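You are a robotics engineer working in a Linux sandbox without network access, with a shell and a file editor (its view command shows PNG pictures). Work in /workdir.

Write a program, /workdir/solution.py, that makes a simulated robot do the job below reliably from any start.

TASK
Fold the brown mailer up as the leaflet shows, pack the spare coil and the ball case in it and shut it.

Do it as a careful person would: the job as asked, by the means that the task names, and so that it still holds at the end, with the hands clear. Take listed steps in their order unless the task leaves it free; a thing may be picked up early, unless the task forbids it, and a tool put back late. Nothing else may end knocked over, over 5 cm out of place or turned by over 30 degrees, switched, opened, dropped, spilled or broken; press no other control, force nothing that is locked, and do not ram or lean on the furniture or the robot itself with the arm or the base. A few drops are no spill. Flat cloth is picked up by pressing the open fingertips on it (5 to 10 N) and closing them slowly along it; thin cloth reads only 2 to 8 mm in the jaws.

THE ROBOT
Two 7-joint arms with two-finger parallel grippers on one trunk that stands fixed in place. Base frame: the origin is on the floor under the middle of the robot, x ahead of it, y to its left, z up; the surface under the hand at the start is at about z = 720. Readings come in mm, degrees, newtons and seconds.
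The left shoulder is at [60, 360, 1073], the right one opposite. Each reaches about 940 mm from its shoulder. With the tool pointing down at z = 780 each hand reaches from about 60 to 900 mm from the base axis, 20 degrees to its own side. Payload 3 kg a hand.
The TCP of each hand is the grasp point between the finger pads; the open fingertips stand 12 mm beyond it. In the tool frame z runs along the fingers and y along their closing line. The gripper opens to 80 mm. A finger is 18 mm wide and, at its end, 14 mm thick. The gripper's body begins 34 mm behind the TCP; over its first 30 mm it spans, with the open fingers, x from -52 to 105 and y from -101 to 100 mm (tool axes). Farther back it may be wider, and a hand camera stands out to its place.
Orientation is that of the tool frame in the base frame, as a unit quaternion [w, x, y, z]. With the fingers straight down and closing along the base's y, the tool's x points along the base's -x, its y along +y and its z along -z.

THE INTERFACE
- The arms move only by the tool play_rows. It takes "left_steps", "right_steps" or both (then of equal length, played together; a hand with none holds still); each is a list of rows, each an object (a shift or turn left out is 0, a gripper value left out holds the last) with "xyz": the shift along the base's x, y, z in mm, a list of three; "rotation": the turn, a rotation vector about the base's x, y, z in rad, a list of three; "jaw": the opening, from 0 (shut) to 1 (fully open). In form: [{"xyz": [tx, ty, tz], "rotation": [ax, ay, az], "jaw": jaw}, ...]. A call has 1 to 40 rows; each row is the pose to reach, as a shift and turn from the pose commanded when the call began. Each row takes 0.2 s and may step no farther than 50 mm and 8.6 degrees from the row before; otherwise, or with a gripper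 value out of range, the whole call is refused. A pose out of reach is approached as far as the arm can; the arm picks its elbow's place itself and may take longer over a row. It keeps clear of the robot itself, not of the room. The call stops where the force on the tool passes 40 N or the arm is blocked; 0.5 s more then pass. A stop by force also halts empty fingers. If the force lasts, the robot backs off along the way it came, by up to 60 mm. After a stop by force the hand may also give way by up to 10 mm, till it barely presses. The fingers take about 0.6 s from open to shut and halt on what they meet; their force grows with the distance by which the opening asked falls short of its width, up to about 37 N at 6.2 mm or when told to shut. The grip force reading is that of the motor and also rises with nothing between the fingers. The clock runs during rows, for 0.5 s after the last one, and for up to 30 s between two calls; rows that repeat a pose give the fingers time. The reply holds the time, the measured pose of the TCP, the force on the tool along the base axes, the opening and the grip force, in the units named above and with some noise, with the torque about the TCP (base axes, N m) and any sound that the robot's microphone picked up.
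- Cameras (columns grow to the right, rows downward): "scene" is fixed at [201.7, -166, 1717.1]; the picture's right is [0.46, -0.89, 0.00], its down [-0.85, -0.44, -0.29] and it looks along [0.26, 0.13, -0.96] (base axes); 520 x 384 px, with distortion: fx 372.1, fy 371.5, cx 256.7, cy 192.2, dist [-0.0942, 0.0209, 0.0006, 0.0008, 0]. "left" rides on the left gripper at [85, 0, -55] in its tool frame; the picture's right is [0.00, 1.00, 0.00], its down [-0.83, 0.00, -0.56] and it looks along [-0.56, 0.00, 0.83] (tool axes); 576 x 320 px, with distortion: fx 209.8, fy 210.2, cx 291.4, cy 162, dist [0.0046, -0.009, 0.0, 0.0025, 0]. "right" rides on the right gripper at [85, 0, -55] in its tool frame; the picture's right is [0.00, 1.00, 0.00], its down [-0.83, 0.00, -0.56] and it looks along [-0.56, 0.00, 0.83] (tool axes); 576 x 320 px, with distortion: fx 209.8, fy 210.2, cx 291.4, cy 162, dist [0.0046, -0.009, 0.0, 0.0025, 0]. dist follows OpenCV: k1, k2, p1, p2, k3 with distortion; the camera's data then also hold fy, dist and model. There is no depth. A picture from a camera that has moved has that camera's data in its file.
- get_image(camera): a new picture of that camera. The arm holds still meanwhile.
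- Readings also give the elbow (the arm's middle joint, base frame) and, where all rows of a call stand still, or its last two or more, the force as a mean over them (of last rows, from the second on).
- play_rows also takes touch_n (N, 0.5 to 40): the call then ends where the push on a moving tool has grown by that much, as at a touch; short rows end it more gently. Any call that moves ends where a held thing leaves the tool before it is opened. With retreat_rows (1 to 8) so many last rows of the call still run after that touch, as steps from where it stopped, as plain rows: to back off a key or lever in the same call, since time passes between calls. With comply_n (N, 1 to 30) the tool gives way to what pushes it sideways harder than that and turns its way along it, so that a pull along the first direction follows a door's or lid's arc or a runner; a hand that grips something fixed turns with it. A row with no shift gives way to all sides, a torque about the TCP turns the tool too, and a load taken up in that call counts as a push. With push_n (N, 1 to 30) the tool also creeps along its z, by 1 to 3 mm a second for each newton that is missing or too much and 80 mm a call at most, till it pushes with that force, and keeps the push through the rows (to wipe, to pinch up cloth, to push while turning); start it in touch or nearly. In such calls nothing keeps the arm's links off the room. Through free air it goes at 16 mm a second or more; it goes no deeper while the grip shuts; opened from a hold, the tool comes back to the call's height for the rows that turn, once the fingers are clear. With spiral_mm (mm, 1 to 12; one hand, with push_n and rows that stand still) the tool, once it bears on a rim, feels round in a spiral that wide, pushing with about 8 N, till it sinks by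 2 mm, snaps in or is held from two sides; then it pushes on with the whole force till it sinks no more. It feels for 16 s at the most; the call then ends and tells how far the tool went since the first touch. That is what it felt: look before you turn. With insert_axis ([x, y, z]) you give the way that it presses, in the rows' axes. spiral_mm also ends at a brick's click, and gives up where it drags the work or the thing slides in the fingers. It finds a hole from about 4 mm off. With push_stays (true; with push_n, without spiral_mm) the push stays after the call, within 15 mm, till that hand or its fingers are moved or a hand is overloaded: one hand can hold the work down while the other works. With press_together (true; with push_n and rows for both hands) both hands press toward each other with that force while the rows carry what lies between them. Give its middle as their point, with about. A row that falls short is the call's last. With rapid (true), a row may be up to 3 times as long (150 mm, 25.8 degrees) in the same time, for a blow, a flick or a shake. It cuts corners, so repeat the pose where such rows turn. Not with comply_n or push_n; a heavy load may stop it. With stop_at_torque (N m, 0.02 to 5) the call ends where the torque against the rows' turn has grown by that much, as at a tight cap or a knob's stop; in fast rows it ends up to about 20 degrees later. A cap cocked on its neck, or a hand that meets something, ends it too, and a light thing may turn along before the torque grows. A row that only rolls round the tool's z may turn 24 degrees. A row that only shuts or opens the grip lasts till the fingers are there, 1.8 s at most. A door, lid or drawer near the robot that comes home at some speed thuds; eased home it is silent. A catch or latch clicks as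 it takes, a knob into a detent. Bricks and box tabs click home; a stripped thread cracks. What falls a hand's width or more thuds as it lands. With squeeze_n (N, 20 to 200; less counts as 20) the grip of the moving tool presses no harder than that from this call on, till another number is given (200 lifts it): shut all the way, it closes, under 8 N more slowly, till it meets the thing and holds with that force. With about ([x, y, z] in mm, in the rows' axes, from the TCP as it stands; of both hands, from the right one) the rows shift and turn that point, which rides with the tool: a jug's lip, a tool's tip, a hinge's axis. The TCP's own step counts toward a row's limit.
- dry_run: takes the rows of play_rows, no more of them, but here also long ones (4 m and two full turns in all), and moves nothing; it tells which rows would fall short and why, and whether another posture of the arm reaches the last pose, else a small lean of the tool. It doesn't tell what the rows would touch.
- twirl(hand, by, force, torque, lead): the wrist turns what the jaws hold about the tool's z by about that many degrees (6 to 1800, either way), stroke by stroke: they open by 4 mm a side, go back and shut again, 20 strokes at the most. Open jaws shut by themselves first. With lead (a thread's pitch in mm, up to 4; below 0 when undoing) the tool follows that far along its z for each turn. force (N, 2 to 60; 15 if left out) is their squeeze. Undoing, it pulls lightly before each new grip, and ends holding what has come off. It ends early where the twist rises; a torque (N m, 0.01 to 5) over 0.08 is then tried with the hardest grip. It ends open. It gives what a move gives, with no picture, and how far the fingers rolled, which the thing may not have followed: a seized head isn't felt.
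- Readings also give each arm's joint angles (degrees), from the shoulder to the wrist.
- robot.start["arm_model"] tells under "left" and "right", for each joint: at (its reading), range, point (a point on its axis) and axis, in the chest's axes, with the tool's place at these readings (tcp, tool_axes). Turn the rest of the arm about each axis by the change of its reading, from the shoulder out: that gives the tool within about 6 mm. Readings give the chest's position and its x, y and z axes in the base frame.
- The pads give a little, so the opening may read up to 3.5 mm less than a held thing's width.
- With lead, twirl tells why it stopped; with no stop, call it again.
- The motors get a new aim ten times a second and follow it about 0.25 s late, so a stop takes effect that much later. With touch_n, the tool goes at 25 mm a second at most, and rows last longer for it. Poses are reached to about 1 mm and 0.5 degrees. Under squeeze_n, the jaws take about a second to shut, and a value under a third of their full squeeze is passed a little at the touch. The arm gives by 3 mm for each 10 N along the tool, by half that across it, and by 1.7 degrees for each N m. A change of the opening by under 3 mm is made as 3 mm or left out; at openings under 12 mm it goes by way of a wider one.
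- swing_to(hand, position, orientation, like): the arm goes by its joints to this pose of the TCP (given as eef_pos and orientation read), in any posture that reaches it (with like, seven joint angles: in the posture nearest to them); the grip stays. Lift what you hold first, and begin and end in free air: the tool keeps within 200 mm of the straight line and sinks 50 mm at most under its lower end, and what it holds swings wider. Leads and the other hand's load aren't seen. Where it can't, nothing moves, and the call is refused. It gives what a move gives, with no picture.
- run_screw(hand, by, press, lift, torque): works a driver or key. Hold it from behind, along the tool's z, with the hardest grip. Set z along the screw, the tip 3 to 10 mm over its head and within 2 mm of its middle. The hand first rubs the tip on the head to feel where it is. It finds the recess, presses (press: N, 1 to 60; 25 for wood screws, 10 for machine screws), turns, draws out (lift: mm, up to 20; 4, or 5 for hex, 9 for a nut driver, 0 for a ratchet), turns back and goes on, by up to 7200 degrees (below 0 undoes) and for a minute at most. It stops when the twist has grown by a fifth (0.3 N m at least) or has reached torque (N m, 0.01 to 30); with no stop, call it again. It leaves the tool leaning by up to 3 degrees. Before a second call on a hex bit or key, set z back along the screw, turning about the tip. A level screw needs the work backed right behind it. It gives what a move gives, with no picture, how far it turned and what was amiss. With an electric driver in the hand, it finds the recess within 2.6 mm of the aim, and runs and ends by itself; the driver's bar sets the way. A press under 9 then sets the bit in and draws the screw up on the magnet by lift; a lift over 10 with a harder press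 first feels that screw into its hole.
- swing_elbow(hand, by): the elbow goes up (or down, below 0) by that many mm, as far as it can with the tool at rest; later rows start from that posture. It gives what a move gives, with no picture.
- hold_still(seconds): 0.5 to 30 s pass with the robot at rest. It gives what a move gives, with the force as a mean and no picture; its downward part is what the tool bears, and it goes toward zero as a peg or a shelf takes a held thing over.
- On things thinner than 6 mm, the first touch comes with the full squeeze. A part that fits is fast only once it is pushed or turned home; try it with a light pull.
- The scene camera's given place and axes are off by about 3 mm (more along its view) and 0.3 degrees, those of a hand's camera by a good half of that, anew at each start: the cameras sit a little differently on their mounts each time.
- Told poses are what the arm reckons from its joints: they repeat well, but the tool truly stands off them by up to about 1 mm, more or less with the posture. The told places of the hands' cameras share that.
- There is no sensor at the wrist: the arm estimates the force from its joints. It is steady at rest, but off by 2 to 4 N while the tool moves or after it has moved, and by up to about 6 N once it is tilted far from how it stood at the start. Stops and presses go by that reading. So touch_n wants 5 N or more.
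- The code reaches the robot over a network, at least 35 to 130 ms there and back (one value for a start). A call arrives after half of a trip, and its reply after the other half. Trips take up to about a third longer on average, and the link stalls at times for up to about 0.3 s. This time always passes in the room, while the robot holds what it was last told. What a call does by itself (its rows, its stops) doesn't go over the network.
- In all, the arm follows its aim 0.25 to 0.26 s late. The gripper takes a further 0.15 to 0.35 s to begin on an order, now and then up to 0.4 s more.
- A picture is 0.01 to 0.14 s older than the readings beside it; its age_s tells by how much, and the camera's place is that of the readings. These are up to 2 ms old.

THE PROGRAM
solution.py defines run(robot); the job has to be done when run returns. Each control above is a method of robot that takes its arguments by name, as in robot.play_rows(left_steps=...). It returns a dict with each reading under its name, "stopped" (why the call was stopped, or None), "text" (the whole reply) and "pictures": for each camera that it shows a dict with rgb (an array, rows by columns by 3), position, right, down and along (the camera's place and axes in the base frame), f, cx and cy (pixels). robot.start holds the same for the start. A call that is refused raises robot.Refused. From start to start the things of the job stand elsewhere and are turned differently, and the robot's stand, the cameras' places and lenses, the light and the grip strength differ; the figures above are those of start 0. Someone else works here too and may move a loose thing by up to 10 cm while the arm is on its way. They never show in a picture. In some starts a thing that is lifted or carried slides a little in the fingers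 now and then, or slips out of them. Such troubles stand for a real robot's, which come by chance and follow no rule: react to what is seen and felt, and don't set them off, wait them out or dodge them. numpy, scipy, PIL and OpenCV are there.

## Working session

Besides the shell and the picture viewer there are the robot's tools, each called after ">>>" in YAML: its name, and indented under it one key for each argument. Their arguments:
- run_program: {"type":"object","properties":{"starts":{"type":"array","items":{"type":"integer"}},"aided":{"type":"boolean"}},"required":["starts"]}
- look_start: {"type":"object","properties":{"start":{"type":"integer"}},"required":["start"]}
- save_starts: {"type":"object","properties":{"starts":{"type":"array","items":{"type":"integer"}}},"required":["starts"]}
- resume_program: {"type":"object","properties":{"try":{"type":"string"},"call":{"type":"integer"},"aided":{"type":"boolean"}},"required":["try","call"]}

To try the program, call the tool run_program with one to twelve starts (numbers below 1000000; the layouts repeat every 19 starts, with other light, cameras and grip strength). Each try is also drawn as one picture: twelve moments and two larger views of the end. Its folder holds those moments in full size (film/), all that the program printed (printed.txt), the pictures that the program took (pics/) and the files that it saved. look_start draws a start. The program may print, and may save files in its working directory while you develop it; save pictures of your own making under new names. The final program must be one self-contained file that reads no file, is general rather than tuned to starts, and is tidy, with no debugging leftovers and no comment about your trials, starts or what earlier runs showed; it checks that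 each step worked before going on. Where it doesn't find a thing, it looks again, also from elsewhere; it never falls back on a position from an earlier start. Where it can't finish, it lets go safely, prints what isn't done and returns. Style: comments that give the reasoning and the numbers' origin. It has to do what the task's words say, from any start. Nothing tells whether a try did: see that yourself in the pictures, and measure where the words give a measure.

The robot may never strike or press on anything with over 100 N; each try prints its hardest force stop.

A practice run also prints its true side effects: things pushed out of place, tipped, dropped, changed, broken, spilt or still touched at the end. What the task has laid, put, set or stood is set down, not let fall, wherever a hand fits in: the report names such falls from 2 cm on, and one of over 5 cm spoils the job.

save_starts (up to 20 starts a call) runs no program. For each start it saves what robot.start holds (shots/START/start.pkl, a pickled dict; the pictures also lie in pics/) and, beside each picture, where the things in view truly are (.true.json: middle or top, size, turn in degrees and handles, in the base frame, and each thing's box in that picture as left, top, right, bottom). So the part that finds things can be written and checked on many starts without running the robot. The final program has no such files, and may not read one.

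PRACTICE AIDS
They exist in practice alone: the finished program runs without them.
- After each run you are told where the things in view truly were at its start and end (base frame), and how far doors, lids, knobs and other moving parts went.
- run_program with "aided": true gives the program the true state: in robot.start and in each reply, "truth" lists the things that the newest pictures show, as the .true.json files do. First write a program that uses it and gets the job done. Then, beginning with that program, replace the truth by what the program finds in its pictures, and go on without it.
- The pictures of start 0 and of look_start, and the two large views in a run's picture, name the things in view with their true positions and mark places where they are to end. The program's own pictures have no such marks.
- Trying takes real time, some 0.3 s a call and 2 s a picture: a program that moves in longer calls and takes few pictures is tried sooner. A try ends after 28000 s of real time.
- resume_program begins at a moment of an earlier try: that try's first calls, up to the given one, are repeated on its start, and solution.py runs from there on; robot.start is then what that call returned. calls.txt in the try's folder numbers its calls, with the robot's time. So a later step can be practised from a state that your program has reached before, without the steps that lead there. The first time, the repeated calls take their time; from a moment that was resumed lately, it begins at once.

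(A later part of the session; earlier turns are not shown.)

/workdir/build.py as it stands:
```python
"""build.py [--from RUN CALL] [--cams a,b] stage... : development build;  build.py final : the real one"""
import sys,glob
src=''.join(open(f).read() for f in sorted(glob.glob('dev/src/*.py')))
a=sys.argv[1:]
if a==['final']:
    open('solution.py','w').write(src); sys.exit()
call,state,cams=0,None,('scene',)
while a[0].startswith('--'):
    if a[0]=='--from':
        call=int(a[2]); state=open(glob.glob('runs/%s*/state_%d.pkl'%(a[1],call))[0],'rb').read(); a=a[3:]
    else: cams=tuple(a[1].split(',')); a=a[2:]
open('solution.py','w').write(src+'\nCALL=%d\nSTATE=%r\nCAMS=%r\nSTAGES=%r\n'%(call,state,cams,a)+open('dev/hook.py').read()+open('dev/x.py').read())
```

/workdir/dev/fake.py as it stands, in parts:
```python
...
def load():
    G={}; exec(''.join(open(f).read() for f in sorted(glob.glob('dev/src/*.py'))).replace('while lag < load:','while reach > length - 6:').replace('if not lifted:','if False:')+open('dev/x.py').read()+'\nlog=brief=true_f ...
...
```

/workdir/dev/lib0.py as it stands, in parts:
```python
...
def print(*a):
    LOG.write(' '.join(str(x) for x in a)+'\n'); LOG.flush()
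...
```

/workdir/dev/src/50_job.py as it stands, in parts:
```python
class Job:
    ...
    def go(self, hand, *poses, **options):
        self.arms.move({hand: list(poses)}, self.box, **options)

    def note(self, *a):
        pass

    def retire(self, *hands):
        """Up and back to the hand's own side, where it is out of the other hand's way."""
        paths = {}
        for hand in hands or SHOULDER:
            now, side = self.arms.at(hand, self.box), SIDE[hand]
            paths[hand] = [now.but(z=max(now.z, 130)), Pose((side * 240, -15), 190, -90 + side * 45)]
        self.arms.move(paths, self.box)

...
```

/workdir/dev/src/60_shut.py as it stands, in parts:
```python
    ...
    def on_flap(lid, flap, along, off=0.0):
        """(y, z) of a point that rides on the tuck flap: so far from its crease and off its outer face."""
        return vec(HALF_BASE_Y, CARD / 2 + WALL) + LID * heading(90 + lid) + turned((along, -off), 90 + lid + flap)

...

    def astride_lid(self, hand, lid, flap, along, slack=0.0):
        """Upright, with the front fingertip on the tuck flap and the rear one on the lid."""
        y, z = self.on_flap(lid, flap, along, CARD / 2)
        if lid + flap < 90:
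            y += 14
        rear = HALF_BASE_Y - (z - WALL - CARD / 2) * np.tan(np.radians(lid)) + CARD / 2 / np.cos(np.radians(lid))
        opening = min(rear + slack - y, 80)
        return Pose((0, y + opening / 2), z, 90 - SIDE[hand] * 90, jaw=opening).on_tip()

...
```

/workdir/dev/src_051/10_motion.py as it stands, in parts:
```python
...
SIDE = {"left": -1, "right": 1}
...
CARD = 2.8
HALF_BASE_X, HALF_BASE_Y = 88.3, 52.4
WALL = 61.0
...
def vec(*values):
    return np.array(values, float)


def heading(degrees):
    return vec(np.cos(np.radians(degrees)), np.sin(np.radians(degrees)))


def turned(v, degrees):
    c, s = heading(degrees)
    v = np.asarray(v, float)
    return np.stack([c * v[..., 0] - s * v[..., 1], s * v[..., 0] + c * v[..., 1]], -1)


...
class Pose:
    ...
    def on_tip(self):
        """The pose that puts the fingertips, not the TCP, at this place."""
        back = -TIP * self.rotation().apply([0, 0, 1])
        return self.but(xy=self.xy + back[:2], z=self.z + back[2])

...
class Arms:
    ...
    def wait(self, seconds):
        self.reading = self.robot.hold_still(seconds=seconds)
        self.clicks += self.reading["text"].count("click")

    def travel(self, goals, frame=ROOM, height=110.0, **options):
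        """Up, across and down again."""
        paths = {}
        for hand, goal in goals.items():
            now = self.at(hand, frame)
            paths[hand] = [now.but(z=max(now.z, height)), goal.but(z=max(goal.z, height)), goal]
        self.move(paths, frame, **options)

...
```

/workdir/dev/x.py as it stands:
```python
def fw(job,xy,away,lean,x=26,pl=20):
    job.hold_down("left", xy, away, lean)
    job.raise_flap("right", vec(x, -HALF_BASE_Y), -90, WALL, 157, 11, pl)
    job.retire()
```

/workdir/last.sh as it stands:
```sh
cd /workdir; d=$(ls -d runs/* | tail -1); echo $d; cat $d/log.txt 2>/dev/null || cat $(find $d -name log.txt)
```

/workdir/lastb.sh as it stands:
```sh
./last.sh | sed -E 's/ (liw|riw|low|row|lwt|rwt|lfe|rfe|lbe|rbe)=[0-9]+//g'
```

```bash
cd /workdir && python3 - <<'E'
s=open('dev/src/60_shut.py').read()
i=s.index("    def astride_lid")
s=s[:i]+'''    def astride_lid(self, hand, front, rear, sag=2.0):
        """The pose that puts the inner edges of the two fingertips at these points (y, z)."""
        y, z = (front + rear) / 2
        lean = np.degrees(np.arctan2(*(rear - front)[::-1]))
        return Pose((0, y), z - sag, 90 - SIDE[hand] * 90, (0, -lean), jaw=min(np.linalg.norm(rear - front), 80)).on_tip()

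    def shut(self, hand):
        def on_lid(lid, along):
            return vec(HALF_BASE_Y, CARD / 2 + WALL) + turned((along, -CARD / 2), 90 + lid)

        def folding(flap, along):
            front = self.on_flap(0, flap, along, CARD / 2) + (14 * (flap < 90), 0)
            return self.astride_lid(hand, front, vec(max(front[0] + 40, HALF_BASE_Y + 8), front[1]))

        def closing(lid, flap, along):
            return self.astride_lid(hand, self.on_flap(lid, flap, 37, CARD / 2), on_lid(lid, along))

        def pressing(lid, lean, sag):
            rear = on_lid(lid, 50)
            return self.astride_lid(hand, rear - 80 * heading(lean), rear, sag)

        self.arms.travel({hand: folding(35, 36)}, self.box, height=240)
        self.go(hand, *(folding(*a) for a in ((50, 45), (65, 47), (80, 49), (91, 36), (103, 37))), step=4)
        self.note("folded")
        for a in ((12, 103, 86), (25, 102, 77), (35, 102, 68), (45, 104, 60), (53, 107, 55), (59, 109, 52), (65, 108, 50)):
            self.go(hand, closing(*a), step=4)
            self.note("shut %s" % (a,))
        for a in ((69, 13, 2), (80, 7, 3), (90, 0, 4), (90, 0, 8)):
            self.go(hand, pressing(*a), step=3)
            self.note("press %s" % (a,))
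        self.arms.wait(10)
        self.note("dwell")
        self.go(hand, pressing(90, 0, 0), pressing(90, 0, -20), step=2)
        self.note("up")
        self.retire(hand)
        self.arms.wait(20)
        self.note("end")
'''
open('dev/src/60_shut.py','w').write(s)
E
python3 dev/fake.py 505 30 -95  '@fw=90 bw=90 low=90 row=90 lwt=90 rwt=90 liw=90 riw=90 -rlw -llw -l -tf -lfe -rfe -lbe -rbe' "job.shut('left')"
python3 build.py --cams scene,right --from 053 321 'job.shut("left")'
```

```text
base x 505
job.shut('left')             gap(85, 'hub', 'hub', 3, 9) lim(29, 'l', 'q4', 16) elbowY-335 far+172 err0 t58
     l:f2/fw (1, 10, 3)
```

>>> resume_program:
  try: "053_start7"
  call: 321
  aided: true

```text
start 7: the program ran to its end; ended at 734 s after 47 calls; force stops 0; side effects: none; picture: runs/055_start7/film.png
truly, at the start (base frame, mm): brown mailer middle [521.0, 25.0, 721.0], turned -95.0 degrees; spare coil middle [614.0, 223.0, 729.0], turned -171.0 degrees; brown mailer inside top [525.0, 25.0, 723.0], turned -95.0 degrees; ball case middle [662.0, -241.0, 729.0], turned -132.0 degrees; brown mailer left wall top middle [535.0, 177.0, 721.0], turned to 0.0 degrees (shut 90.0, open 0.0); brown mailer left inner wall middle [538.0, 210.0, 721.0], turned to 0.0 degrees (shut 90.0, open 0.0); brown mailer left outer wall middle [532.0, 144.0, 721.0], turned to -0.0 degrees (shut 90.0, open 0.0); brown mailer left back ear middle [612.0, 125.0, 721.0], turned to 0.0 degrees (shut 90.0, open 0.0); brown mailer left front ear middle [450.0, 140.0, 721.0], turned to -0.0 degrees (shut 90.0, open 0.0); brown mailer left lid wing middle [694.0, 109.0, 721.0], turned to 0.0 degrees (shut 90.0, open 0.0); brown mailer right inner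 wall middle [504.0, -160.0, 721.0], turned to 0.0 degrees (shut 90.0, open 0.0); brown mailer right wall top middle [507.0, -127.0, 721.0], turned to 0.0 degrees (shut 90.0, open 0.0); brown mailer back wall middle [604.0, 18.0, 721.0], turned to -0.0 degrees (shut 90.0, open 0.0); brown mailer right outer wall middle [510.0, -93.0, 721.0], turned to -0.0 degrees (shut 90.0, open 0.0); brown mailer front wall middle [439.0, 33.0, 721.0], turned to 0.0 degrees (shut 90.0, open 0.0); brown mailer right back ear middle [592.0, -90.0, 721.0], turned to 0.0 degrees (shut 90.0, open 0.0)
truly, at the end (base frame, mm): brown mailer middle [503.0, 30.0, 721.0], turned -94.0 degrees; spare coil middle [505.0, 55.0, 732.0], turned -95.0 degrees; brown mailer inside top [507.0, 30.0, 723.0], turned -94.0 degrees; ball case middle [499.0, -1.0, 732.0], turned 176.0 degrees; brown mailer left wall top middle [509.0, 115.0, 783.0], turned to 82.4 degrees (shut 90.0, open 0.0); brown mailer left lid wing middle [505.0, 106.0, 794.0], turned to 92.0 degrees (shut 90.0, open 0.0); brown mailer left outer wall middle [509.0, 118.0, 752.0], turned to 89.6 degrees (shut 90.0, open 0.0); brown mailer right wall top middle [497.0, -55.0, 783.0], turned to 85.3 degrees (shut 90.0, open 0.0); brown mailer left inner wall middle [509.0, 111.0, 753.0], turned to 96.8 degrees (shut 90.0, open 0.0); brown mailer right lid wing middle [495.0, -46.0, 794.0], turned to 92.1 degrees (shut 90.0, open 0.0); brown mailer right outer wall middle [497.0, -58.0, 752.0], turned to 89.6 degrees (shut 90.0, open 0.0); brown mailer right inner wall middle [498.0, -51.0, 753.0], turned to 94.0 degrees (shut 90.0, open 0.0); brown mailer tuck flap middle [448.0, 34.0, 829.0], turned to 63.1 degrees (shut 90.0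, open 0.0); brown mailer lid middle [513.0, 29.0, 812.0], turned to 53.3 degrees (shut 90.0, open 0.0); brown mailer front wall middle [451.0, 34.0, 752.0], turned to 90.8 degrees (shut 90.0, open 0.0); brown mailer back wall middle [555.0, 26.0, 752.0], turned to 91.2 degrees (shut 90.0, open 0.0)
truly, parts that move: brown mailer left wall top turns from 90 (shut) to 0 (open) degrees: 0 at the start, 0 to 82.6 on the way, 82.4 at the end; brown mailer left inner wall turns from 90 (shut) to 0 (open) degrees: 0 at the start, 0 to 96.8 on the way, 96.8 at the end; brown mailer left outer wall turns from 90 (shut) to 0 (open) degrees: -0 at the start, -0 to 89.6 on the way, 89.6 at the end; brown mailer left back ear turns from 90 (shut) to 0 (open) degrees: 0 at the start, 0 to 0 on the way, 0 at the end; brown mailer left front ear turns from 90 (shut) to 0 (open) degrees: -0 at the start, -0 to 89.5 on the way, 89.5 at the end; brown mailer left lid wing turns from 90 (shut) to 0 (open) degrees: 0 at the start, 0 to 92 on the way, 92 at the end; brown mailer right inner wall turns from 90 (shut) to 0 (open) degrees: 0 at the start, 0 to 94 on the way, 94 at the end; brown mailer right wall top turns from 90 (shut) to 0 (open) degrees: 0 at the start, 0 to 85.5 on the way, 85.3 at the end
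```

```bash
cd /workdir && ./lastb.sh
```

```text
runs/055_start7
325 t=676 folded: box(0 0 0) bw=90 fw=90 llw=92 l=5 rlw=92 tf=102 || l(0 38 169) e(0 0 2) F(0 -2 6) w43 | r(289 0 150) e(0 0 0) F(-1 -1 0) w50 | 
328 t=678 shut (12, 103, 86): box(0 0 0) bw=91 fw=90 llw=92 l=15 rlw=92 tf=104 || l(0 17 159) e(0 0 2) F(-1 -1 5) w39 | r(289 0 150) e(0 0 0) F(0 -1 0) w50 | 
331 t=680 shut (25, 102, 77): box(0 0 0) bw=91 fw=90 llw=92 l=26 rlw=92 tf=103 || l(0 0 145) e(0 0 2) F(1 0 5) w42 | r(289 0 150) e(0 0 0) F(0 -1 0) w50 | 
334 t=682 shut (35, 102, 68): box(0 -3 0) bw=91 fw=90 llw=92 l=32 rlw=92 tf=115 || l(0 -7 131) e(0 1 2) F(1 1 3) w39 | r(289 0 150) e(0 0 0) F(0 -1 0) w50 | 
337 t=684 shut (45, 104, 60): box(0 -3 0) bw=91 fw=90 llw=92 l=40 rlw=92 tf=112 || l(0 -15 117) e(0 0 2) F(3 -1 8) w51 | r(289 -1 150) e(0 0 0) F(0 -1 0) w50 | 
340 t=686 shut (53, 107, 55): box(0 -3 0) bw=91 fw=90 llw=92 l=47 rlw=92 tf=115 || l(0 -18 106) e(0 0 3) F(2 1 5) w53 | r(289 0 150) e(0 0 0) F(-1 -1 0) w50 | 
343 t=688 shut (59, 109, 52): box(0 -3 0) bw=91 fw=90 llw=92 l=55 rlw=92 tf=117 || l(0 -21 97) e(0 0 2) F(1 -1 6) w53 | r(289 -1 150) e(0 0 0) F(-1 0 1) w50 | 
346 t=689 shut (65, 108, 50): box(-1 -2 0) bw=91 fw=90 llw=92 l=61 rlw=92 tf=113 || l(0 -23 88) e(0 0 2) F(2 -1 6) w57 | r(289 -1 150) e(0 0 0) F(-1 0 1) w50 | 
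349 t=691 press (69, 13, 2): box(1 -8 0) bw=91 fw=90 llw=92 l=58 rlw=92 tf=95 || l(0 -33 86) e(0 2 4) F(1 5 8) w80 | r(289 -1 150) e(0 0 0) F(-1 0 1) w50 | 
352 t=692 press (80, 7, 3): box(1 -8 0) bw=91 fw=90 llw=92 l=79 rlw=92 tf=67 || l(0 -38 78) e(0 0 1) F(0 0 4) w80 | r(289 0 150) e(0 0 0) F(-1 0 1) w50 | 
355 t=694 press (90, 0, 4): box(1 -8 0) bw=91 fw=91 llw=92 l=86 rlw=92 tf=53 || l(0 -37 77) e(0 1 6) F(-3 -4 15) w79 | r(289 -1 150) e(0 -1 0) F(-1 0 2) w50 | 
358 t=695 press (90, 0, 8): box(1 -8 0) bw=91 fw=91 llw=92 l=86 rlw=92 tf=50 || l(0 -37 76) e(0 1 9) F(-5 -5 22) w79 | r(289 -1 150) e(0 -1 0) F(-1 0 2) w50 | 
361 t=706 dwell: box(1 -8 0) bw=91 fw=91 llw=92 l=86 rlw=92 tf=45 || l(1 -37 76) e(1 1 8) F(-2 -3 20) w79 | r(289 -1 150) e(0 -1 0) F(-1 0 2) w50 | 
364 t=710 up: box(1 -8 0) bw=91 fw=91 llw=92 l=65 rlw=92 tf=63 || l(1 -38 95) e(1 0 -1) F(3 0 -1) w80 | r(289 0 150) e(0 0 0) F(-1 0 2) w50 | 
368 t=734 end: box(1 -8 0) bw=91 fw=91 llw=92 l=53 rlw=92 tf=63 || l(-239 -14 190) e(1 1 0) F(1 1 0) w80 | r(289 0 149) e(0 0 -1) F(-1 1 2) w50 | 
== call 368 after job.shut("left")
```

```bash
cd /workdir && python3 - <<'E'
s=open('dev/src/60_shut.py').read()
i=s.index("        def closing(")
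s=s[:i]+'''        def closing(lid, flap, front, rear):
            return self.astride_lid(hand, self.on_flap(lid, flap, front, CARD / 2), on_lid(lid, rear))

        def pressing(lid, opening, lean, sag):
            rear = on_lid(lid, 50)
            return self.astride_lid(hand, rear - opening * heading(lean), rear, sag)

        self.arms.travel({hand: folding(35, 36)}, self.box, height=240)
        self.go(hand, *(folding(*a) for a in ((50, 45), (65, 47), (80, 49), (91, 36), (101, 37))), step=4)
        self.go(hand, *(closing(*a) for a in ((12, 100, 37, 86), (25, 99, 37, 77), (35, 99, 37, 68), (45, 101, 37, 60), (53, 104, 37, 55), (59, 106, 37, 52))), step=4)
        self.note("entry")
        self.go(hand, *(closing(*a) for a in ((65, 106, 36, 50), (72, 101, 26, 50), (80, 95, 12, 50))), step=3)
        self.note("in")
        self.go(hand, *(pressing(80, opening, 4, 2) for opening in range(60, 81, 4)))
        self.note("open")
        for a in ((90, 80, 0, 3), (90, 80, 0, 8)):
            self.go(hand, pressing(*a), step=2)
            self.note("press %s" % (a,))
        self.arms.wait(10)
        self.note("dwell")
        self.go(hand, pressing(90, 80, 0, 0), pressing(90, 80, 0, -20), step=2)
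        self.note("up")
        self.retire(hand)
        self.arms.wait(20)
        self.note("end")
'''
open('dev/src/60_shut.py','w').write(s)
E
python3 dev/fake.py 505 30 -95  '@fw=90 bw=90 low=90 row=90 lwt=90 rwt=90 liw=90 riw=90 -rlw -llw -l -tf -lfe -rfe -lbe -rbe' "job.shut('left')"
python3 build.py --cams scene,right --from 053 321 'job.shut("left")'
```

```text
base x 505
job.shut('left')             gap(83, 'hub', 'hub', 4, 6) lim(29, 'l', 'q4', 10) elbowY-335 far+172 err0 t55
     l:f2/fw (2, 5, 4)
```

>>> resume_program:
  try: "053_start7"
  call: 321
  aided: true

```text
start 7: the program ran to its end; ended at 728 s after 27 calls; force stops 0; side effects: none; picture: runs/056_start7/film.png
truly, at the start (base frame, mm): brown mailer middle [521.0, 25.0, 721.0], turned -95.0 degrees; spare coil middle [614.0, 223.0, 729.0], turned -171.0 degrees; brown mailer inside top [525.0, 25.0, 723.0], turned -95.0 degrees; ball case middle [662.0, -241.0, 729.0], turned -132.0 degrees; brown mailer left wall top middle [535.0, 177.0, 721.0], turned to 0.0 degrees (shut 90.0, open 0.0); brown mailer left inner wall middle [538.0, 210.0, 721.0], turned to 0.0 degrees (shut 90.0, open 0.0); brown mailer left outer wall middle [532.0, 144.0, 721.0], turned to -0.0 degrees (shut 90.0, open 0.0); brown mailer left back ear middle [612.0, 125.0, 721.0], turned to 0.0 degrees (shut 90.0, open 0.0); brown mailer left front ear middle [450.0, 140.0, 721.0], turned to -0.0 degrees (shut 90.0, open 0.0); brown mailer left lid wing middle [694.0, 109.0, 721.0], turned to 0.0 degrees (shut 90.0, open 0.0); brown mailer right inner wall middle [504.0, -160.0, 721.0], turned to 0.0 degrees (shut 90.0, open 0.0); brown mailer right wall top middle [507.0,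 -127.0, 721.0], turned to 0.0 degrees (shut 90.0, open 0.0); brown mailer back wall middle [604.0, 18.0, 721.0], turned to -0.0 degrees (shut 90.0, open 0.0); brown mailer right outer wall middle [510.0, -93.0, 721.0], turned to -0.0 degrees (shut 90.0, open 0.0); brown mailer front wall middle [439.0, 33.0, 721.0], turned to 0.0 degrees (shut 90.0, open 0.0); brown mailer right back ear middle [592.0, -90.0, 721.0], turned to 0.0 degrees (shut 90.0, open 0.0)
truly, at the end (base frame, mm): brown mailer middle [522.0, 29.0, 721.0], turned -94.0 degrees; spare coil middle [521.0, 54.0, 732.0], turned -94.0 degrees; brown mailer inside top [526.0, 28.0, 723.0], turned -94.0 degrees; ball case middle [516.0, -3.0, 732.0], turned 177.0 degrees; brown mailer left wall top middle [528.0, 114.0, 783.0], turned to 82.4 degrees (shut 90.0, open 0.0); brown mailer left lid wing middle [524.0, 105.0, 794.0], turned to 92.0 degrees (shut 90.0, open 0.0); brown mailer left outer wall middle [528.0, 117.0, 752.0], turned to 89.6 degrees (shut 90.0, open 0.0); brown mailer right wall top middle [516.0, -56.0, 783.0], turned to 85.3 degrees (shut 90.0, open 0.0); brown mailer left front ear middle [499.0, 116.0, 750.0], turned to 89.5 degrees (shut 90.0, open 0.0); brown mailer left inner wall middle [527.0, 110.0, 753.0], turned to 96.9 degrees (shut 90.0, open 0.0); brown mailer right lid wing middle [513.0, -47.0, 794.0], turned to 92.1 degrees (shut 90.0, open 0.0); brown mailer right outer wall middle [516.0, -60.0, 752.0], turned to 89.6 degrees (shut 90.0, open 0.0); brown mailer right inner wall middle [517.0, -52.0, 753.0], turned to 94.0 degrees (shut 90.0, open 0.0); brown mailer tuck flap middle [464.0, 33.0, 836.0], turned to 46.3 degrees (shut 90.0, open 0.0); brown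 mailer lid middle [531.0, 28.0, 812.0], turned to 53.7 degrees (shut 90.0, open 0.0); brown mailer front wall middle [470.0, 32.0, 752.0], turned to 90.8 degrees (shut 90.0, open 0.0)
truly, parts that move: brown mailer left wall top turns from 90 (shut) to 0 (open) degrees: 0 at the start, 0 to 82.6 on the way, 82.4 at the end; brown mailer left inner wall turns from 90 (shut) to 0 (open) degrees: 0 at the start, 0 to 96.9 on the way, 96.9 at the end; brown mailer left outer wall turns from 90 (shut) to 0 (open) degrees: -0 at the start, -0 to 89.6 on the way, 89.6 at the end; brown mailer left back ear turns from 90 (shut) to 0 (open) degrees: 0 at the start, 0 to 0 on the way, 0 at the end; brown mailer left front ear turns from 90 (shut) to 0 (open) degrees: -0 at the start, -0 to 89.5 on the way, 89.5 at the end; brown mailer left lid wing turns from 90 (shut) to 0 (open) degrees: 0 at the start, 0 to 92 on the way, 92 at the end; brown mailer right inner wall turns from 90 (shut) to 0 (open) degrees: 0 at the start, 0 to 94 on the way, 94 at the end; brown mailer right wall top turns from 90 (shut) to 0 (open) degrees: 0 at the start, 0 to 85.5 on the way, 85.3 at the end
```

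```bash
cd /workdir && ./lastb.sh
```

```text
runs/056_start7
326 t=682 entry: box(1 6 0) bw=91 fw=90 llw=92 l=60 rlw=92 tf=99 || l(0 -21 96) e(0 0 2) F(0 -3 5) w56 | r(289 0 150) e(0 0 0) F(0 0 1) w50 | 
329 t=685 in: box(0 9 0) bw=91 fw=91 llw=92 l=81 rlw=92 tf=60 || l(0 -23 82) e(0 1 1) F(5 0 4) w55 | r(289 0 150) e(0 0 0) F(-1 0 0) w50 | 
332 t=687 open: box(0 11 0) bw=91 fw=91 llw=92 l=82 rlw=92 tf=58 || l(0 -36 80) e(0 1 0) F(2 2 3) w80 | r(289 0 150) e(0 0 0) F(-1 0 0) w50 | 
335 t=688 press (90, 80, 0, 3): box(0 11 0) bw=91 fw=91 llw=92 l=86 rlw=92 tf=47 || l(0 -36 78) e(0 1 5) F(0 2 11) w80 | r(289 0 150) e(0 0 0) F(-2 0 0) w50 | 
338 t=690 press (90, 80, 0, 8): box(0 11 0) bw=91 fw=91 llw=92 l=87 rlw=92 tf=40 || l(0 -36 77) e(0 1 9) F(-2 -3 23) w80 | r(289 -1 150) e(0 -1 0) F(-1 0 0) w50 | 
341 t=701 dwell: box(0 11 0) bw=91 fw=91 llw=92 l=87 rlw=92 tf=37 || l(0 -36 77) e(0 1 9) F(-2 -2 22) w80 | r(289 -1 150) e(0 -1 0) F(-1 0 0) w50 | 
344 t=705 up: box(0 11 0) bw=91 fw=91 llw=92 l=70 rlw=92 tf=46 || l(0 -37 96) e(0 1 0) F(3 -2 0) w80 | r(289 0 150) e(0 0 0) F(-1 0 0) w50 | 
348 t=728 end: box(0 11 0) fw=91 llw=92 l=54 rlw=92 tf=46 || l(-240 -14 190) e(0 1 0) F(2 0 -1) w80 | r(289 0 150) e(0 0 0) F(1 1 1) w50 | 
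== call 348 after job.shut("left")
```

```bash
cd /workdir && python3 - <<'E'
s=open('dev/src/60_shut.py').read()
i=s.index("        def folding(")
s=s[:i]+'''        def folding(flap, opening=66):
            front = self.on_flap(0, flap, 34, CARD / 2)
            return self.astride_lid(hand, front, front + opening * heading(-36))

        def closing(lid, flap=111):
            return self.astride_lid(hand, self.on_flap(lid, flap, 34, CARD / 2), on_lid(lid, 62))

        def pressing(lid, lean, sag=2):
            rear = on_lid(lid, 62)
            return self.astride_lid(hand, rear - closing(0).jaw * heading(lean), rear, sag)

        self.arms.travel({hand: folding(30)}, self.box, height=240)
        self.go(hand, *map(folding, np.linspace(40, 105, 14)), step=4)
        self.note("folded")
        self.go(hand, *(folding(105, opening) for opening in (62, 58, 54, 50)), closing(4, 108), closing(8))
        self.note("gripped")
        self.go(hand, *map(closing, np.linspace(11, 40, 11)), step=5)
        self.note("40")
        self.go(hand, *map(closing, np.linspace(43, 64, 9)), step=5)
        self.note("entry")
        self.go(hand, pressing(68, 17), pressing(73, 11), pressing(80, 5), step=3)
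        self.note("in")
        for a in ((90, 0, 3), (90, 0, 8)):
            self.go(hand, pressing(*a), step=2)
            self.note("press %s" % (a,))
        self.arms.wait(10)
        self.note("dwell")
        self.go(hand, pressing(90, 0, 0), pressing(90, 0, -20), step=2)
        self.note("up")
        self.retire(hand)
        self.arms.wait(20)
        self.note("end")
'''
open('dev/src/60_shut.py','w').write(s)
E
python3 dev/fake.py 460,505,540 30 -95  '@fw=90 bw=90 low=90 row=90 lwt=90 rwt=90 liw=90 riw=90 -rlw -llw -l -tf -lfe -rfe -lbe -rbe' "job.shut('left')"
python3 build.py --cams scene,right --from 053 321 'job.shut("left")'
```

```text
base x 460
job.shut('left')             gap(87, 'hub', 'hub', 5, 7) lim(21, 'l', 'q4', 11) elbowY-344 far+227 err0 t53
     l:f2/fw (0, 8, 4)
base x 505
job.shut('left')             gap(83, 'hub', 'hub', 5, 8) lim(29, 'l', 'q4', 11) elbowY-335 far+227 err0 t53
     l:f2/fw (0, 8, 4)
base x 540
job.shut('left')             gap(80, 'hub', 'hub', 5, 8) lim(35, 'l', 'q6', 6) elbowY-330 far+227 err0 t53
     l:f2/fw (0, 8, 4)
```

>>> resume_program:
  try: "053_start7"
  call: 321
  aided: true

```text
start 7: the program ran to its end; ended at 687 s after 17 calls; force stops 0; side effects: spares lid is still touched; picture: runs/057_start7/film.png
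truly, at the start (base frame, mm): brown mailer middle [521.0, 25.0, 721.0], turned -95.0 degrees; spare coil middle [614.0, 223.0, 729.0], turned -171.0 degrees; brown mailer inside top [525.0, 25.0, 723.0], turned -95.0 degrees; ball case middle [662.0, -241.0, 729.0], turned -132.0 degrees; brown mailer left wall top middle [535.0, 177.0, 721.0], turned to 0.0 degrees (shut 90.0, open 0.0); brown mailer left inner wall middle [538.0, 210.0, 721.0], turned to 0.0 degrees (shut 90.0, open 0.0); brown mailer left outer wall middle [532.0, 144.0, 721.0], turned to -0.0 degrees (shut 90.0, open 0.0); brown mailer left back ear middle [612.0, 125.0, 721.0], turned to 0.0 degrees (shut 90.0, open 0.0); brown mailer left front ear middle [450.0, 140.0, 721.0], turned to -0.0 degrees (shut 90.0, open 0.0); brown mailer left lid wing middle [694.0, 109.0, 721.0], turned to 0.0 degrees (shut 90.0, open 0.0); brown mailer right inner wall middle [504.0, -160.0, 721.0], turned to 0.0 degrees (shut 90.0, open 0.0); brown mailer right wall top middle [507.0, -127.0, 721.0], turned to 0.0 degrees (shut 90.0, open 0.0); brown mailer back wall middle [604.0, 18.0, 721.0], turned to -0.0 degrees (shut 90.0, open 0.0); brown mailer right outer wall middle [510.0, -93.0, 721.0], turned to -0.0 degrees (shut 90.0, open 0.0); brown mailer front wall middle [439.0, 33.0, 721.0], turned to 0.0 degrees (shut 90.0, open 0.0); brown mailer right back ear middle [592.0, -90.0, 721.0], turned to 0.0 degrees (shut 90.0, open 0.0)
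truly, at the end (base frame, mm): brown mailer middle [511.0, 30.0, 721.0], turned -94.0 degrees; brown mailer lid middle [512.0, 30.0, 793.0], turned to 77.2 degrees (shut 90.0, open 0.0); brown mailer tuck flap middle [462.0, 33.0, 776.0], turned to 100.2 degrees (shut 90.0, open 0.0); brown mailer front wall middle [458.0, 33.0, 752.0], turned to 89.6 degrees (shut 90.0, open 0.0); brown mailer left lid wing middle [513.0, 106.0, 771.0], turned to 92.0 degrees (shut 90.0, open 0.0); brown mailer right lid wing middle [503.0, -46.0, 771.0], turned to 92.1 degrees (shut 90.0, open 0.0); brown mailer left wall top middle [517.0, 115.0, 783.0], turned to 82.4 degrees (shut 90.0, open 0.0); brown mailer right wall top middle [505.0, -55.0, 783.0], turned to 85.3 degrees (shut 90.0, open 0.0); brown mailer back wall middle [563.0, 26.0, 752.0], turned to 91.3 degrees (shut 90.0, open 0.0); brown mailer left inner wall middle [516.0, 111.0, 753.0], turned to 96.9 degrees (shut 90.0, open 0.0); brown mailer left front ear middle [487.0, 117.0, 751.0], turned to 89.5 degrees (shut 90.0, open 0.0); brown mailer left outer wall middle [517.0, 118.0, 752.0], turned to 89.6 degrees (shut 90.0, open 0.0); brown mailer right outer wall middle [505.0, -59.0, 752.0], turned to 89.6 degrees (shut 90.0, open 0.0); leaflet middle [931.0, 43.0, 853.0], turned -90.0 degrees
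truly, parts that move: brown mailer left wall top turns from 90 (shut) to 0 (open) degrees: 0 at the start, 0 to 82.6 on the way, 82.4 at the end; brown mailer left inner wall turns from 90 (shut) to 0 (open) degrees: 0 at the start, 0 to 96.9 on the way, 96.9 at the end; brown mailer left outer wall turns from 90 (shut) to 0 (open) degrees: -0 at the start, -0 to 89.6 on the way, 89.6 at the end; brown mailer left back ear turns from 90 (shut) to 0 (open) degrees: 0 at the start, 0 to 0 on the way, 0 at the end; brown mailer left front ear turns from 90 (shut) to 0 (open) degrees: -0 at the start, -0 to 89.5 on the way, 89.5 at the end; brown mailer left lid wing turns from 90 (shut) to 0 (open) degrees: 0 at the start, 0 to 92 on the way, 92 at the end; brown mailer right inner wall turns from 90 (shut) to 0 (open) degrees: 0 at the start, 0 to 94 on the way, 94 at the end; brown mailer right wall top turns from 90 (shut) to 0 (open) degrees: 0 at the start, 0 to 85.5 on the way, 85.3 at the end
```

```bash
cd /workdir && ./lastb.sh
```

```text
runs/057_start7
325 t=677 folded: box(0 0 0) bw=90 fw=90 llw=92 l=4 rlw=92 tf=103 || l(1 53 148) e(1 0 2) F(1 -2 5) w67 | r(289 -1 150) e(0 0 0) F(1 -1 0) w50 | 
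328 t=680 gripped: box(0 0 0) bw=91 fw=90 llw=92 l=10 rlw=92 tf=112 || l(1 33 146) e(1 0 2) F(2 -1 6) w45 | r(289 0 150) e(0 0 0) F(0 0 0) w50 | 
331 t=683 40: box(0 -1 0) bw=91 fw=90 llw=92 l=37 rlw=92 tf=114 || l(0 -8 123) e(0 0 2) F(2 1 2) w45 | r(289 0 149) e(0 0 -1) F(0 0 1) w50 | 
334 t=685 entry: box(0 0 0) bw=91 fw=90 llw=92 l=62 rlw=92 tf=113 || l(0 -28 93) e(0 0 2) F(1 -1 6) w45 | r(289 -1 150) e(0 0 0) F(0 -1 0) w50 | 
   ! 335 ['stopped in row 4 (left hand): the held thing left the tool; the commanded pose is now the measured one']
TROUBLE stopped in row 4 (left hand): the held thing left the tool; the commanded pose is now the measured one
338 t=687 trouble: box(0 0 0) bw=91 fw=90 llw=92 l=77 rlw=92 tf=100 || l(0 -30 85) e(0 0 0) F(1 0 3) w44 | r(289 0 150) e(0 0 0) F(2 0 0) w50 | 
```

```bash
cd /workdir && python3 - <<'E'
s=open('dev/src/60_shut.py').read()
s=s.replace("pressing(80, 5), step=3)","pressing(80, 5), step=3, yielding=True)")
s=s.replace("self.go(hand, pressing(*a), step=2)","self.go(hand, pressing(*a), step=2, yielding=True)")
s=s.replace("""        self.go(hand, pressing(90, 0, 0), pressing(90, 0, -20), step=2)
        self.note("up")""","""        self.go(hand, pressing(90, 0, 0), pressing(90, 0, -4), step=2, yielding=True)
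        self.note("up")
        self.go(hand, pressing(90, 0, -20), step=2, yielding=True)
        self.note("up")""")
open('dev/src/60_shut.py','w').write(s)
E
python3 build.py --cams scene,right --from 053 321 'job.shut("left")'
```

```text
(no output)
```

>>> resume_program:
  try: "053_start7"
  call: 321
  aided: true

```text
start 7: the program ran to its end; ended at 730 s after 37 calls; force stops 0; side effects: none; picture: runs/058_start7/film.png
truly, at the start (base frame, mm): brown mailer middle [521.0, 25.0, 721.0], turned -95.0 degrees; spare coil middle [614.0, 223.0, 729.0], turned -171.0 degrees; brown mailer inside top [525.0, 25.0, 723.0], turned -95.0 degrees; ball case middle [662.0, -241.0, 729.0], turned -132.0 degrees; brown mailer left wall top middle [535.0, 177.0, 721.0], turned to 0.0 degrees (shut 90.0, open 0.0); brown mailer left inner wall middle [538.0, 210.0, 721.0], turned to 0.0 degrees (shut 90.0, open 0.0); brown mailer left outer wall middle [532.0, 144.0, 721.0], turned to -0.0 degrees (shut 90.0, open 0.0); brown mailer left back ear middle [612.0, 125.0, 721.0], turned to 0.0 degrees (shut 90.0, open 0.0); brown mailer left front ear middle [450.0, 140.0, 721.0], turned to -0.0 degrees (shut 90.0, open 0.0); brown mailer left lid wing middle [694.0, 109.0, 721.0], turned to 0.0 degrees (shut 90.0, open 0.0); brown mailer right inner wall middle [504.0, -160.0, 721.0], turned to 0.0 degrees (shut 90.0, open 0.0); brown mailer right wall top middle [507.0, -127.0, 721.0], turned to 0.0 degrees (shut 90.0, open 0.0); brown mailer back wall middle [604.0, 18.0, 721.0], turned to -0.0 degrees (shut 90.0, open 0.0); brown mailer right outer wall middle [510.0, -93.0, 721.0], turned to -0.0 degrees (shut 90.0, open 0.0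); brown mailer front wall middle [439.0, 33.0, 721.0], turned to 0.0 degrees (shut 90.0, open 0.0); brown mailer right back ear middle [592.0, -90.0, 721.0], turned to 0.0 degrees (shut 90.0, open 0.0)
truly, at the end (base frame, mm): brown mailer middle [511.0, 29.0, 721.0], turned -94.0 degrees; spare coil middle [512.0, 54.0, 732.0], turned -95.0 degrees; brown mailer inside top [515.0, 29.0, 723.0], turned -94.0 degrees; ball case middle [507.0, -2.0, 732.0], turned 176.0 degrees; brown mailer left wall top middle [517.0, 114.0, 783.0], turned to 82.3 degrees (shut 90.0, open 0.0); brown mailer left outer wall middle [517.0, 118.0, 752.0], turned to 89.6 degrees (shut 90.0, open 0.0); brown mailer right wall top middle [505.0, -56.0, 783.0], turned to 85.2 degrees (shut 90.0, open 0.0); brown mailer left inner wall middle [517.0, 110.0, 753.0], turned to 97.0 degrees (shut 90.0, open 0.0); brown mailer left lid wing middle [518.0, 105.0, 758.0], turned to 92.0 degrees (shut 90.0, open 0.0); brown mailer right outer wall middle [505.0, -59.0, 752.0], turned to 89.6 degrees (shut 90.0, open 0.0); brown mailer right inner wall middle [505.0, -52.0, 753.0], turned to 94.1 degrees (shut 90.0, open 0.0); brown mailer right lid wing middle [507.0, -47.0, 758.0], turned to 92.1 degrees (shut 90.0, open 0.0); brown mailer lid middle [511.0, 29.0, 780.0], turned to 91.5 degrees (shut 90.0, open 0.0); brown mailer front wall middle [458.0, 33.0, 752.0], turned to 89.3 degrees (shut 90.0, open 0.0); brown mailer tuck flap middle [461.0, 33.0, 751.0], turned to 88.1 degrees (shut 90.0, open 0.0); brown mailer back wall middle [563.0, 26.0, 752.0], turned to 91.1 degrees (shut 90.0, open 0.0)
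truly, parts that move: brown mailer left wall top turns from 90 (shut) to 0 (open) degrees: 0 at the start, 0 to 82.6 on the way, 82.3 at the end; brown mailer left inner wall turns from 90 (shut) to 0 (open) degrees: 0 at the start, 0 to 97 on the way, 97 at the end; brown mailer left outer wall turns from 90 (shut) to 0 (open) degrees: -0 at the start, -0 to 89.6 on the way, 89.6 at the end; brown mailer left back ear turns from 90 (shut) to 0 (open) degrees: 0 at the start, 0 to 0 on the way, 0 at the end; brown mailer left front ear turns from 90 (shut) to 0 (open) degrees: -0 at the start, -0 to 89.5 on the way, 89.5 at the end; brown mailer left lid wing turns from 90 (shut) to 0 (open) degrees: 0 at the start, 0 to 92 on the way, 92 at the end; brown mailer right inner wall turns from 90 (shut) to 0 (open) degrees: 0 at the start, 0 to 94.1 on the way, 94.1 at the end; brown mailer right wall top turns from 90 (shut) to 0 (open) degrees: 0 at the start, 0 to 85.5 on the way, 85.2 at the end
```

```bash
cd /workdir && ./lastb.sh
```

```text
runs/058_start7
325 t=677 folded: box(0 0 0) bw=90 fw=90 llw=92 l=3 rlw=92 tf=104 || l(1 53 147) e(1 0 2) F(0 -2 5) w66 | r(289 -1 150) e(0 0 0) F(1 -1 0) w50 | 
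328 t=680 gripped: box(0 0 0) bw=90 fw=90 llw=92 l=9 rlw=92 tf=112 || l(1 33 146) e(1 0 2) F(3 -1 6) w44 | r(289 -1 150) e(0 0 0) F(0 -1 1) w50 | 
331 t=683 40: box(0 -1 0) bw=91 fw=90 llw=92 l=37 rlw=92 tf=114 || l(0 -8 123) e(0 0 1) F(0 0 3) w45 | r(289 0 150) e(0 0 0) F(0 -1 1) w50 | 
334 t=685 entry: box(0 0 0) bw=91 fw=90 llw=92 l=62 rlw=92 tf=113 || l(0 -28 93) e(0 0 2) F(2 1 5) w45 | r(289 -1 150) e(0 0 0) F(0 -1 0) w50 | 
   ! 335 ['stopped in row 4 (left hand): the held thing left the tool; the commanded pose is now the measured one']
339 t=688 in: box(1 0 0) bw=91 fw=90 llw=92 l=79 rlw=92 tf=99 || l(0 -32 84) e(0 0 2) F(2 0 3) w44 | r(289 -1 150) e(0 -1 0) F(1 0 0) w50 | 
342 t=690 press (90, 0, 3): box(1 0 0) bw=91 fw=89 llw=92 l=92 rlw=92 tf=88 || l(1 -32 74) e(1 0 1) F(1 -1 4) w44 | r(289 -1 150) e(0 -1 0) F(1 -1 0) w50 | 
345 t=692 press (90, 0, 8): box(1 0 0) bw=91 fw=89 llw=92 l=92 rlw=92 tf=88 || l(1 -32 73) e(1 0 5) F(1 -4 14) w43 | r(289 -1 150) e(0 -1 0) F(1 -1 0) w50 | 
348 t=703 dwell: box(1 0 0) bw=91 fw=89 llw=92 l=92 rlw=92 tf=88 || l(1 -31 73) e(1 0 5) F(1 -3 14) w43 | r(289 -1 150) e(0 -1 0) F(1 -1 0) w50 | 
351 t=705 up: box(1 0 0) bw=91 fw=89 llw=92 l=92 rlw=92 tf=88 || l(0 -33 80) e(0 -1 0) F(3 -1 -1) w44 | r(289 -1 150) e(0 -1 0) F(1 -1 0) w50 | 
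354 t=707 up: box(1 0 0) bw=91 fw=89 llw=92 l=92 rlw=92 tf=88 || l(0 -32 96) e(0 0 0) F(1 -1 -1) w44 | r(289 -1 150) e(0 -1 0) F(1 -1 0) w50 | 
358 t=730 end: box(1 0 0) bw=91 fw=89 llw=92 l=92 rlw=92 tf=88 || l(-240 -15 190) e(0 0 0) F(1 -1 -1) w44 | r(290 0 150) e(0 0 0) F(-2 1 1) w50 | 
== call 358 after job.shut("left")
```

View /workdir/runs/058_start7/film.png

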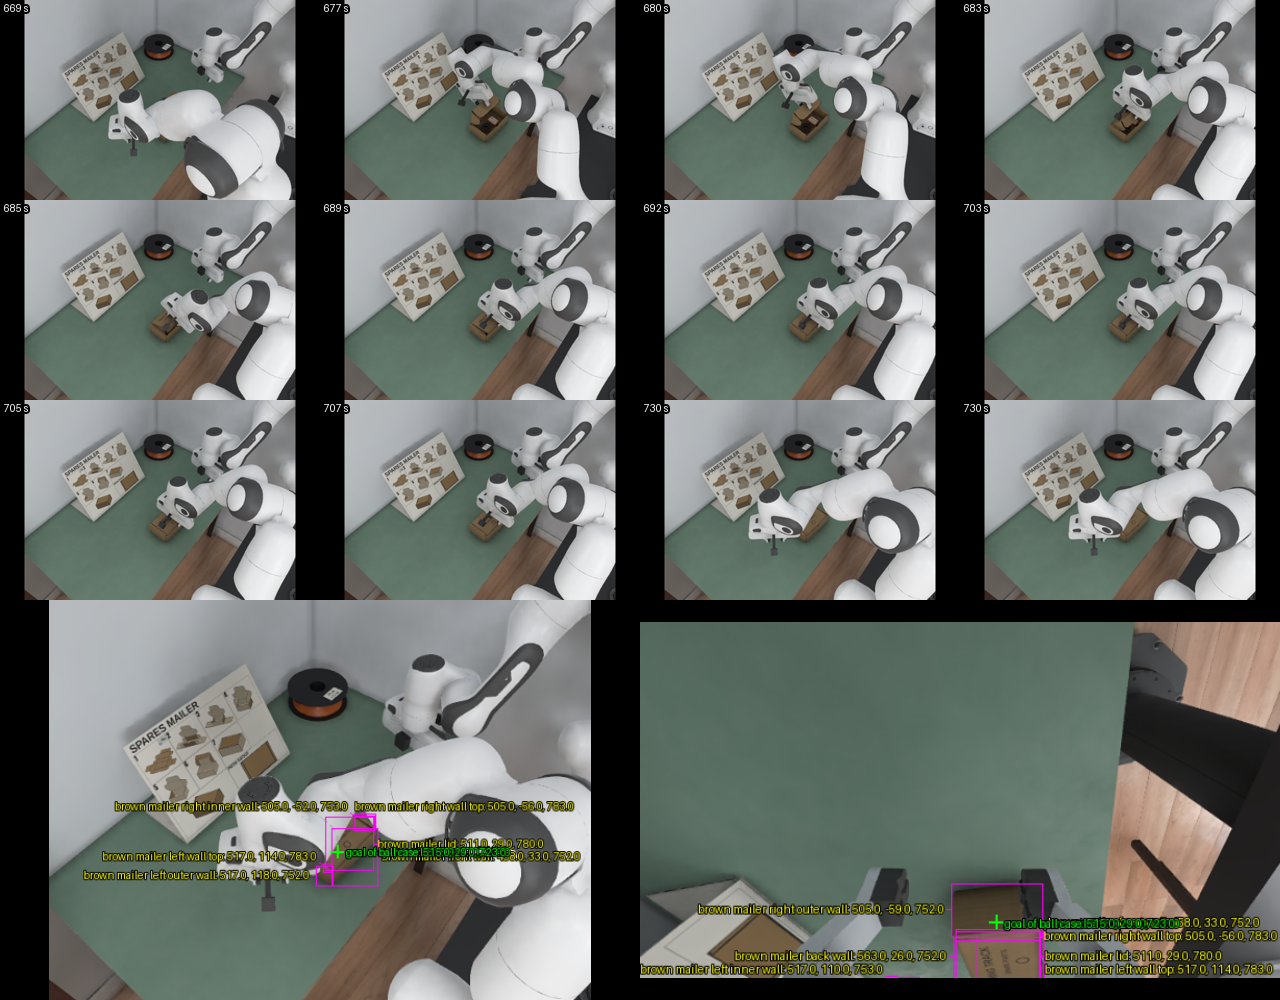

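```bash
cd /workdir && rm -rf dev/src_051 && cp -r dev/src dev/src_058 && python3 - <<'E'
import json,glob,pickle,numpy as np
for i in range(19):
    T={}
    for c in ('scene','left','right'):
        d=json.load(open(f'shots/{i}/pics/000_{c}.true.json')); 
        for t in (d['things'] if isinstance(d,dict) else d): T[t['name']]=t
    s=pickle.load(open(f'shots/{i}/start.pkl','rb'))
    g=lambda n:(*[int(x) for x in T[n]['centre'][:2]],int(T[n]['yaw'])) if n in T else None
    print(i,'M',g('brown mailer'),'coil',g('spare coil'),'case',g('ball case'),'leaf',g('leaflet'),[k for k in T if 'mailer' not in k and k not in('spare coil','ball case','leaflet')],'cam',np.round(s['pictures']['scene']['position']),np.round(s['left_eef_pos']),np.round(s['right_eef_pos']))
E
python3 dev/top.py >/dev/null
```

```text
0 M (381, -61, -98) coil (616, 228, 70) case (493, -387, -76) leaf (806, -38, -97) [] cam [ 202. -166. 1717.] [ 571.  139. 1018.] [ 532. -393. 1037.]
1 M (446, 64, -103) coil (523, 398, 75) case (646, -158, 46) leaf (861, 2, -95) [] cam [ 117.  762. 1310.] [ 459.  290. 1049.] [ 652. -158.  972.]
2 M (567, -53, 11) coil (656, 315, -148) case (467, -215, 171) leaf None [] cam [ 358.  741. 1390.] [542. 188. 975.] [ 525. -251. 1007.]
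3 M (471, -26, 53) coil (541, 336, 53) case (444, -322, -93) leaf (808, 69, -94) ['filament spool'] cam [ 206.  723. 1326.] [631. 192. 961.] [ 616. -302. 1037.]
4 M (593, 95, 88) coil (722, 269, 142) case (458, -235, -19) leaf None [] cam [ 238.   54. 1700.] [ 597.  260. 1026.] [ 550. -137. 1026.]
5 M (447, -53, -8) coil (482, 386, -85) case (458, -287, 129) leaf (820, 39, -89) ['filament spool'] cam [ 245. -151. 1729.] [574. 219. 963.] [ 585. -301. 1038.]
6 M (710, 143, 104) coil (676, 418, -150) case (708, -247, -167) leaf None [] cam [  -9. 1320. 1710.] [550. 331. 974.] [ 663. -168.  954.]
7 M (521, 25, -95) coil (614, 223, -171) case (662, -241, -132) leaf None [] cam [ 132.  618. 1792.] [557. 189. 974.] [ 511. -194. 1020.]
8 M (508, 38, -168) coil (549, 324, 80) case (539, -274, -93) leaf None [] cam [ 331.  -29. 1719.] [ 614.  257. 1005.] [ 601. -236. 1053.]
9 M (504, 99, -169) coil (509, 328, -87) case (554, -368, -57) leaf None [] cam [ 175.  652. 1385.] [ 587.  376. 1030.] [ 503. -105. 1046.]
10 M (530, 34, 170) coil (583, 333, -48) case (619, -319, 13) leaf None [] cam [ 320.  120. 1714.] [579. 206. 999.] [ 544. -254.  990.]
11 M (504, -37, 26) coil (603, 268, 33) case (537, -367, 96) leaf None [] cam [ 222.   12. 1684.] [ 628.  228. 1009.] [ 501. -301.  985.]
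12 M (412, 16, -78) coil (576, 246, 111) case (616, -269, 99) leaf None [] cam [ 229.  -60. 1700.] [486. 225. 984.] [ 541. -185. 1014.]
13 M (593, 75, -132) coil (721, 412, -151) case (704, -171, 99) leaf None [] cam [ 350.  688. 1507.] [ 445.  273. 1037.] [ 510. -111. 1029.]
14 M (573, 5, -142) coil (497, 309, 108) case (630, -276, 145) leaf None [] cam [ 405. -286. 1708.] [473. 239. 982.] [ 496. -221. 1016.]
15 M (491, 86, -125) coil (633, 281, -51) case (600, -195, -172) leaf None [] cam [ 271.  185. 1659.] [547. 374. 955.] [ 531. -114. 1056.]
16 M (635, -32, 71) coil (893, 382, 63) case (795, -177, -162) leaf None [] cam [ 318.  784. 1676.] [ 445.  741. 1032.] [ 501. -204. 1058.]
17 M (377, 141, -85) coil (579, 300, -76) case (642, -284, 172) leaf None [] cam [ 283.  883. 1160.] [500. 269. 963.] [ 480.  -70. 1046.]
18 M (485, 96, 116) coil (576, 362, -66) case (702, -296, 25) leaf None [] cam [ 340.   94. 1787.] [ 588.  363. 1061.] [ 529. -187.  965.]
```

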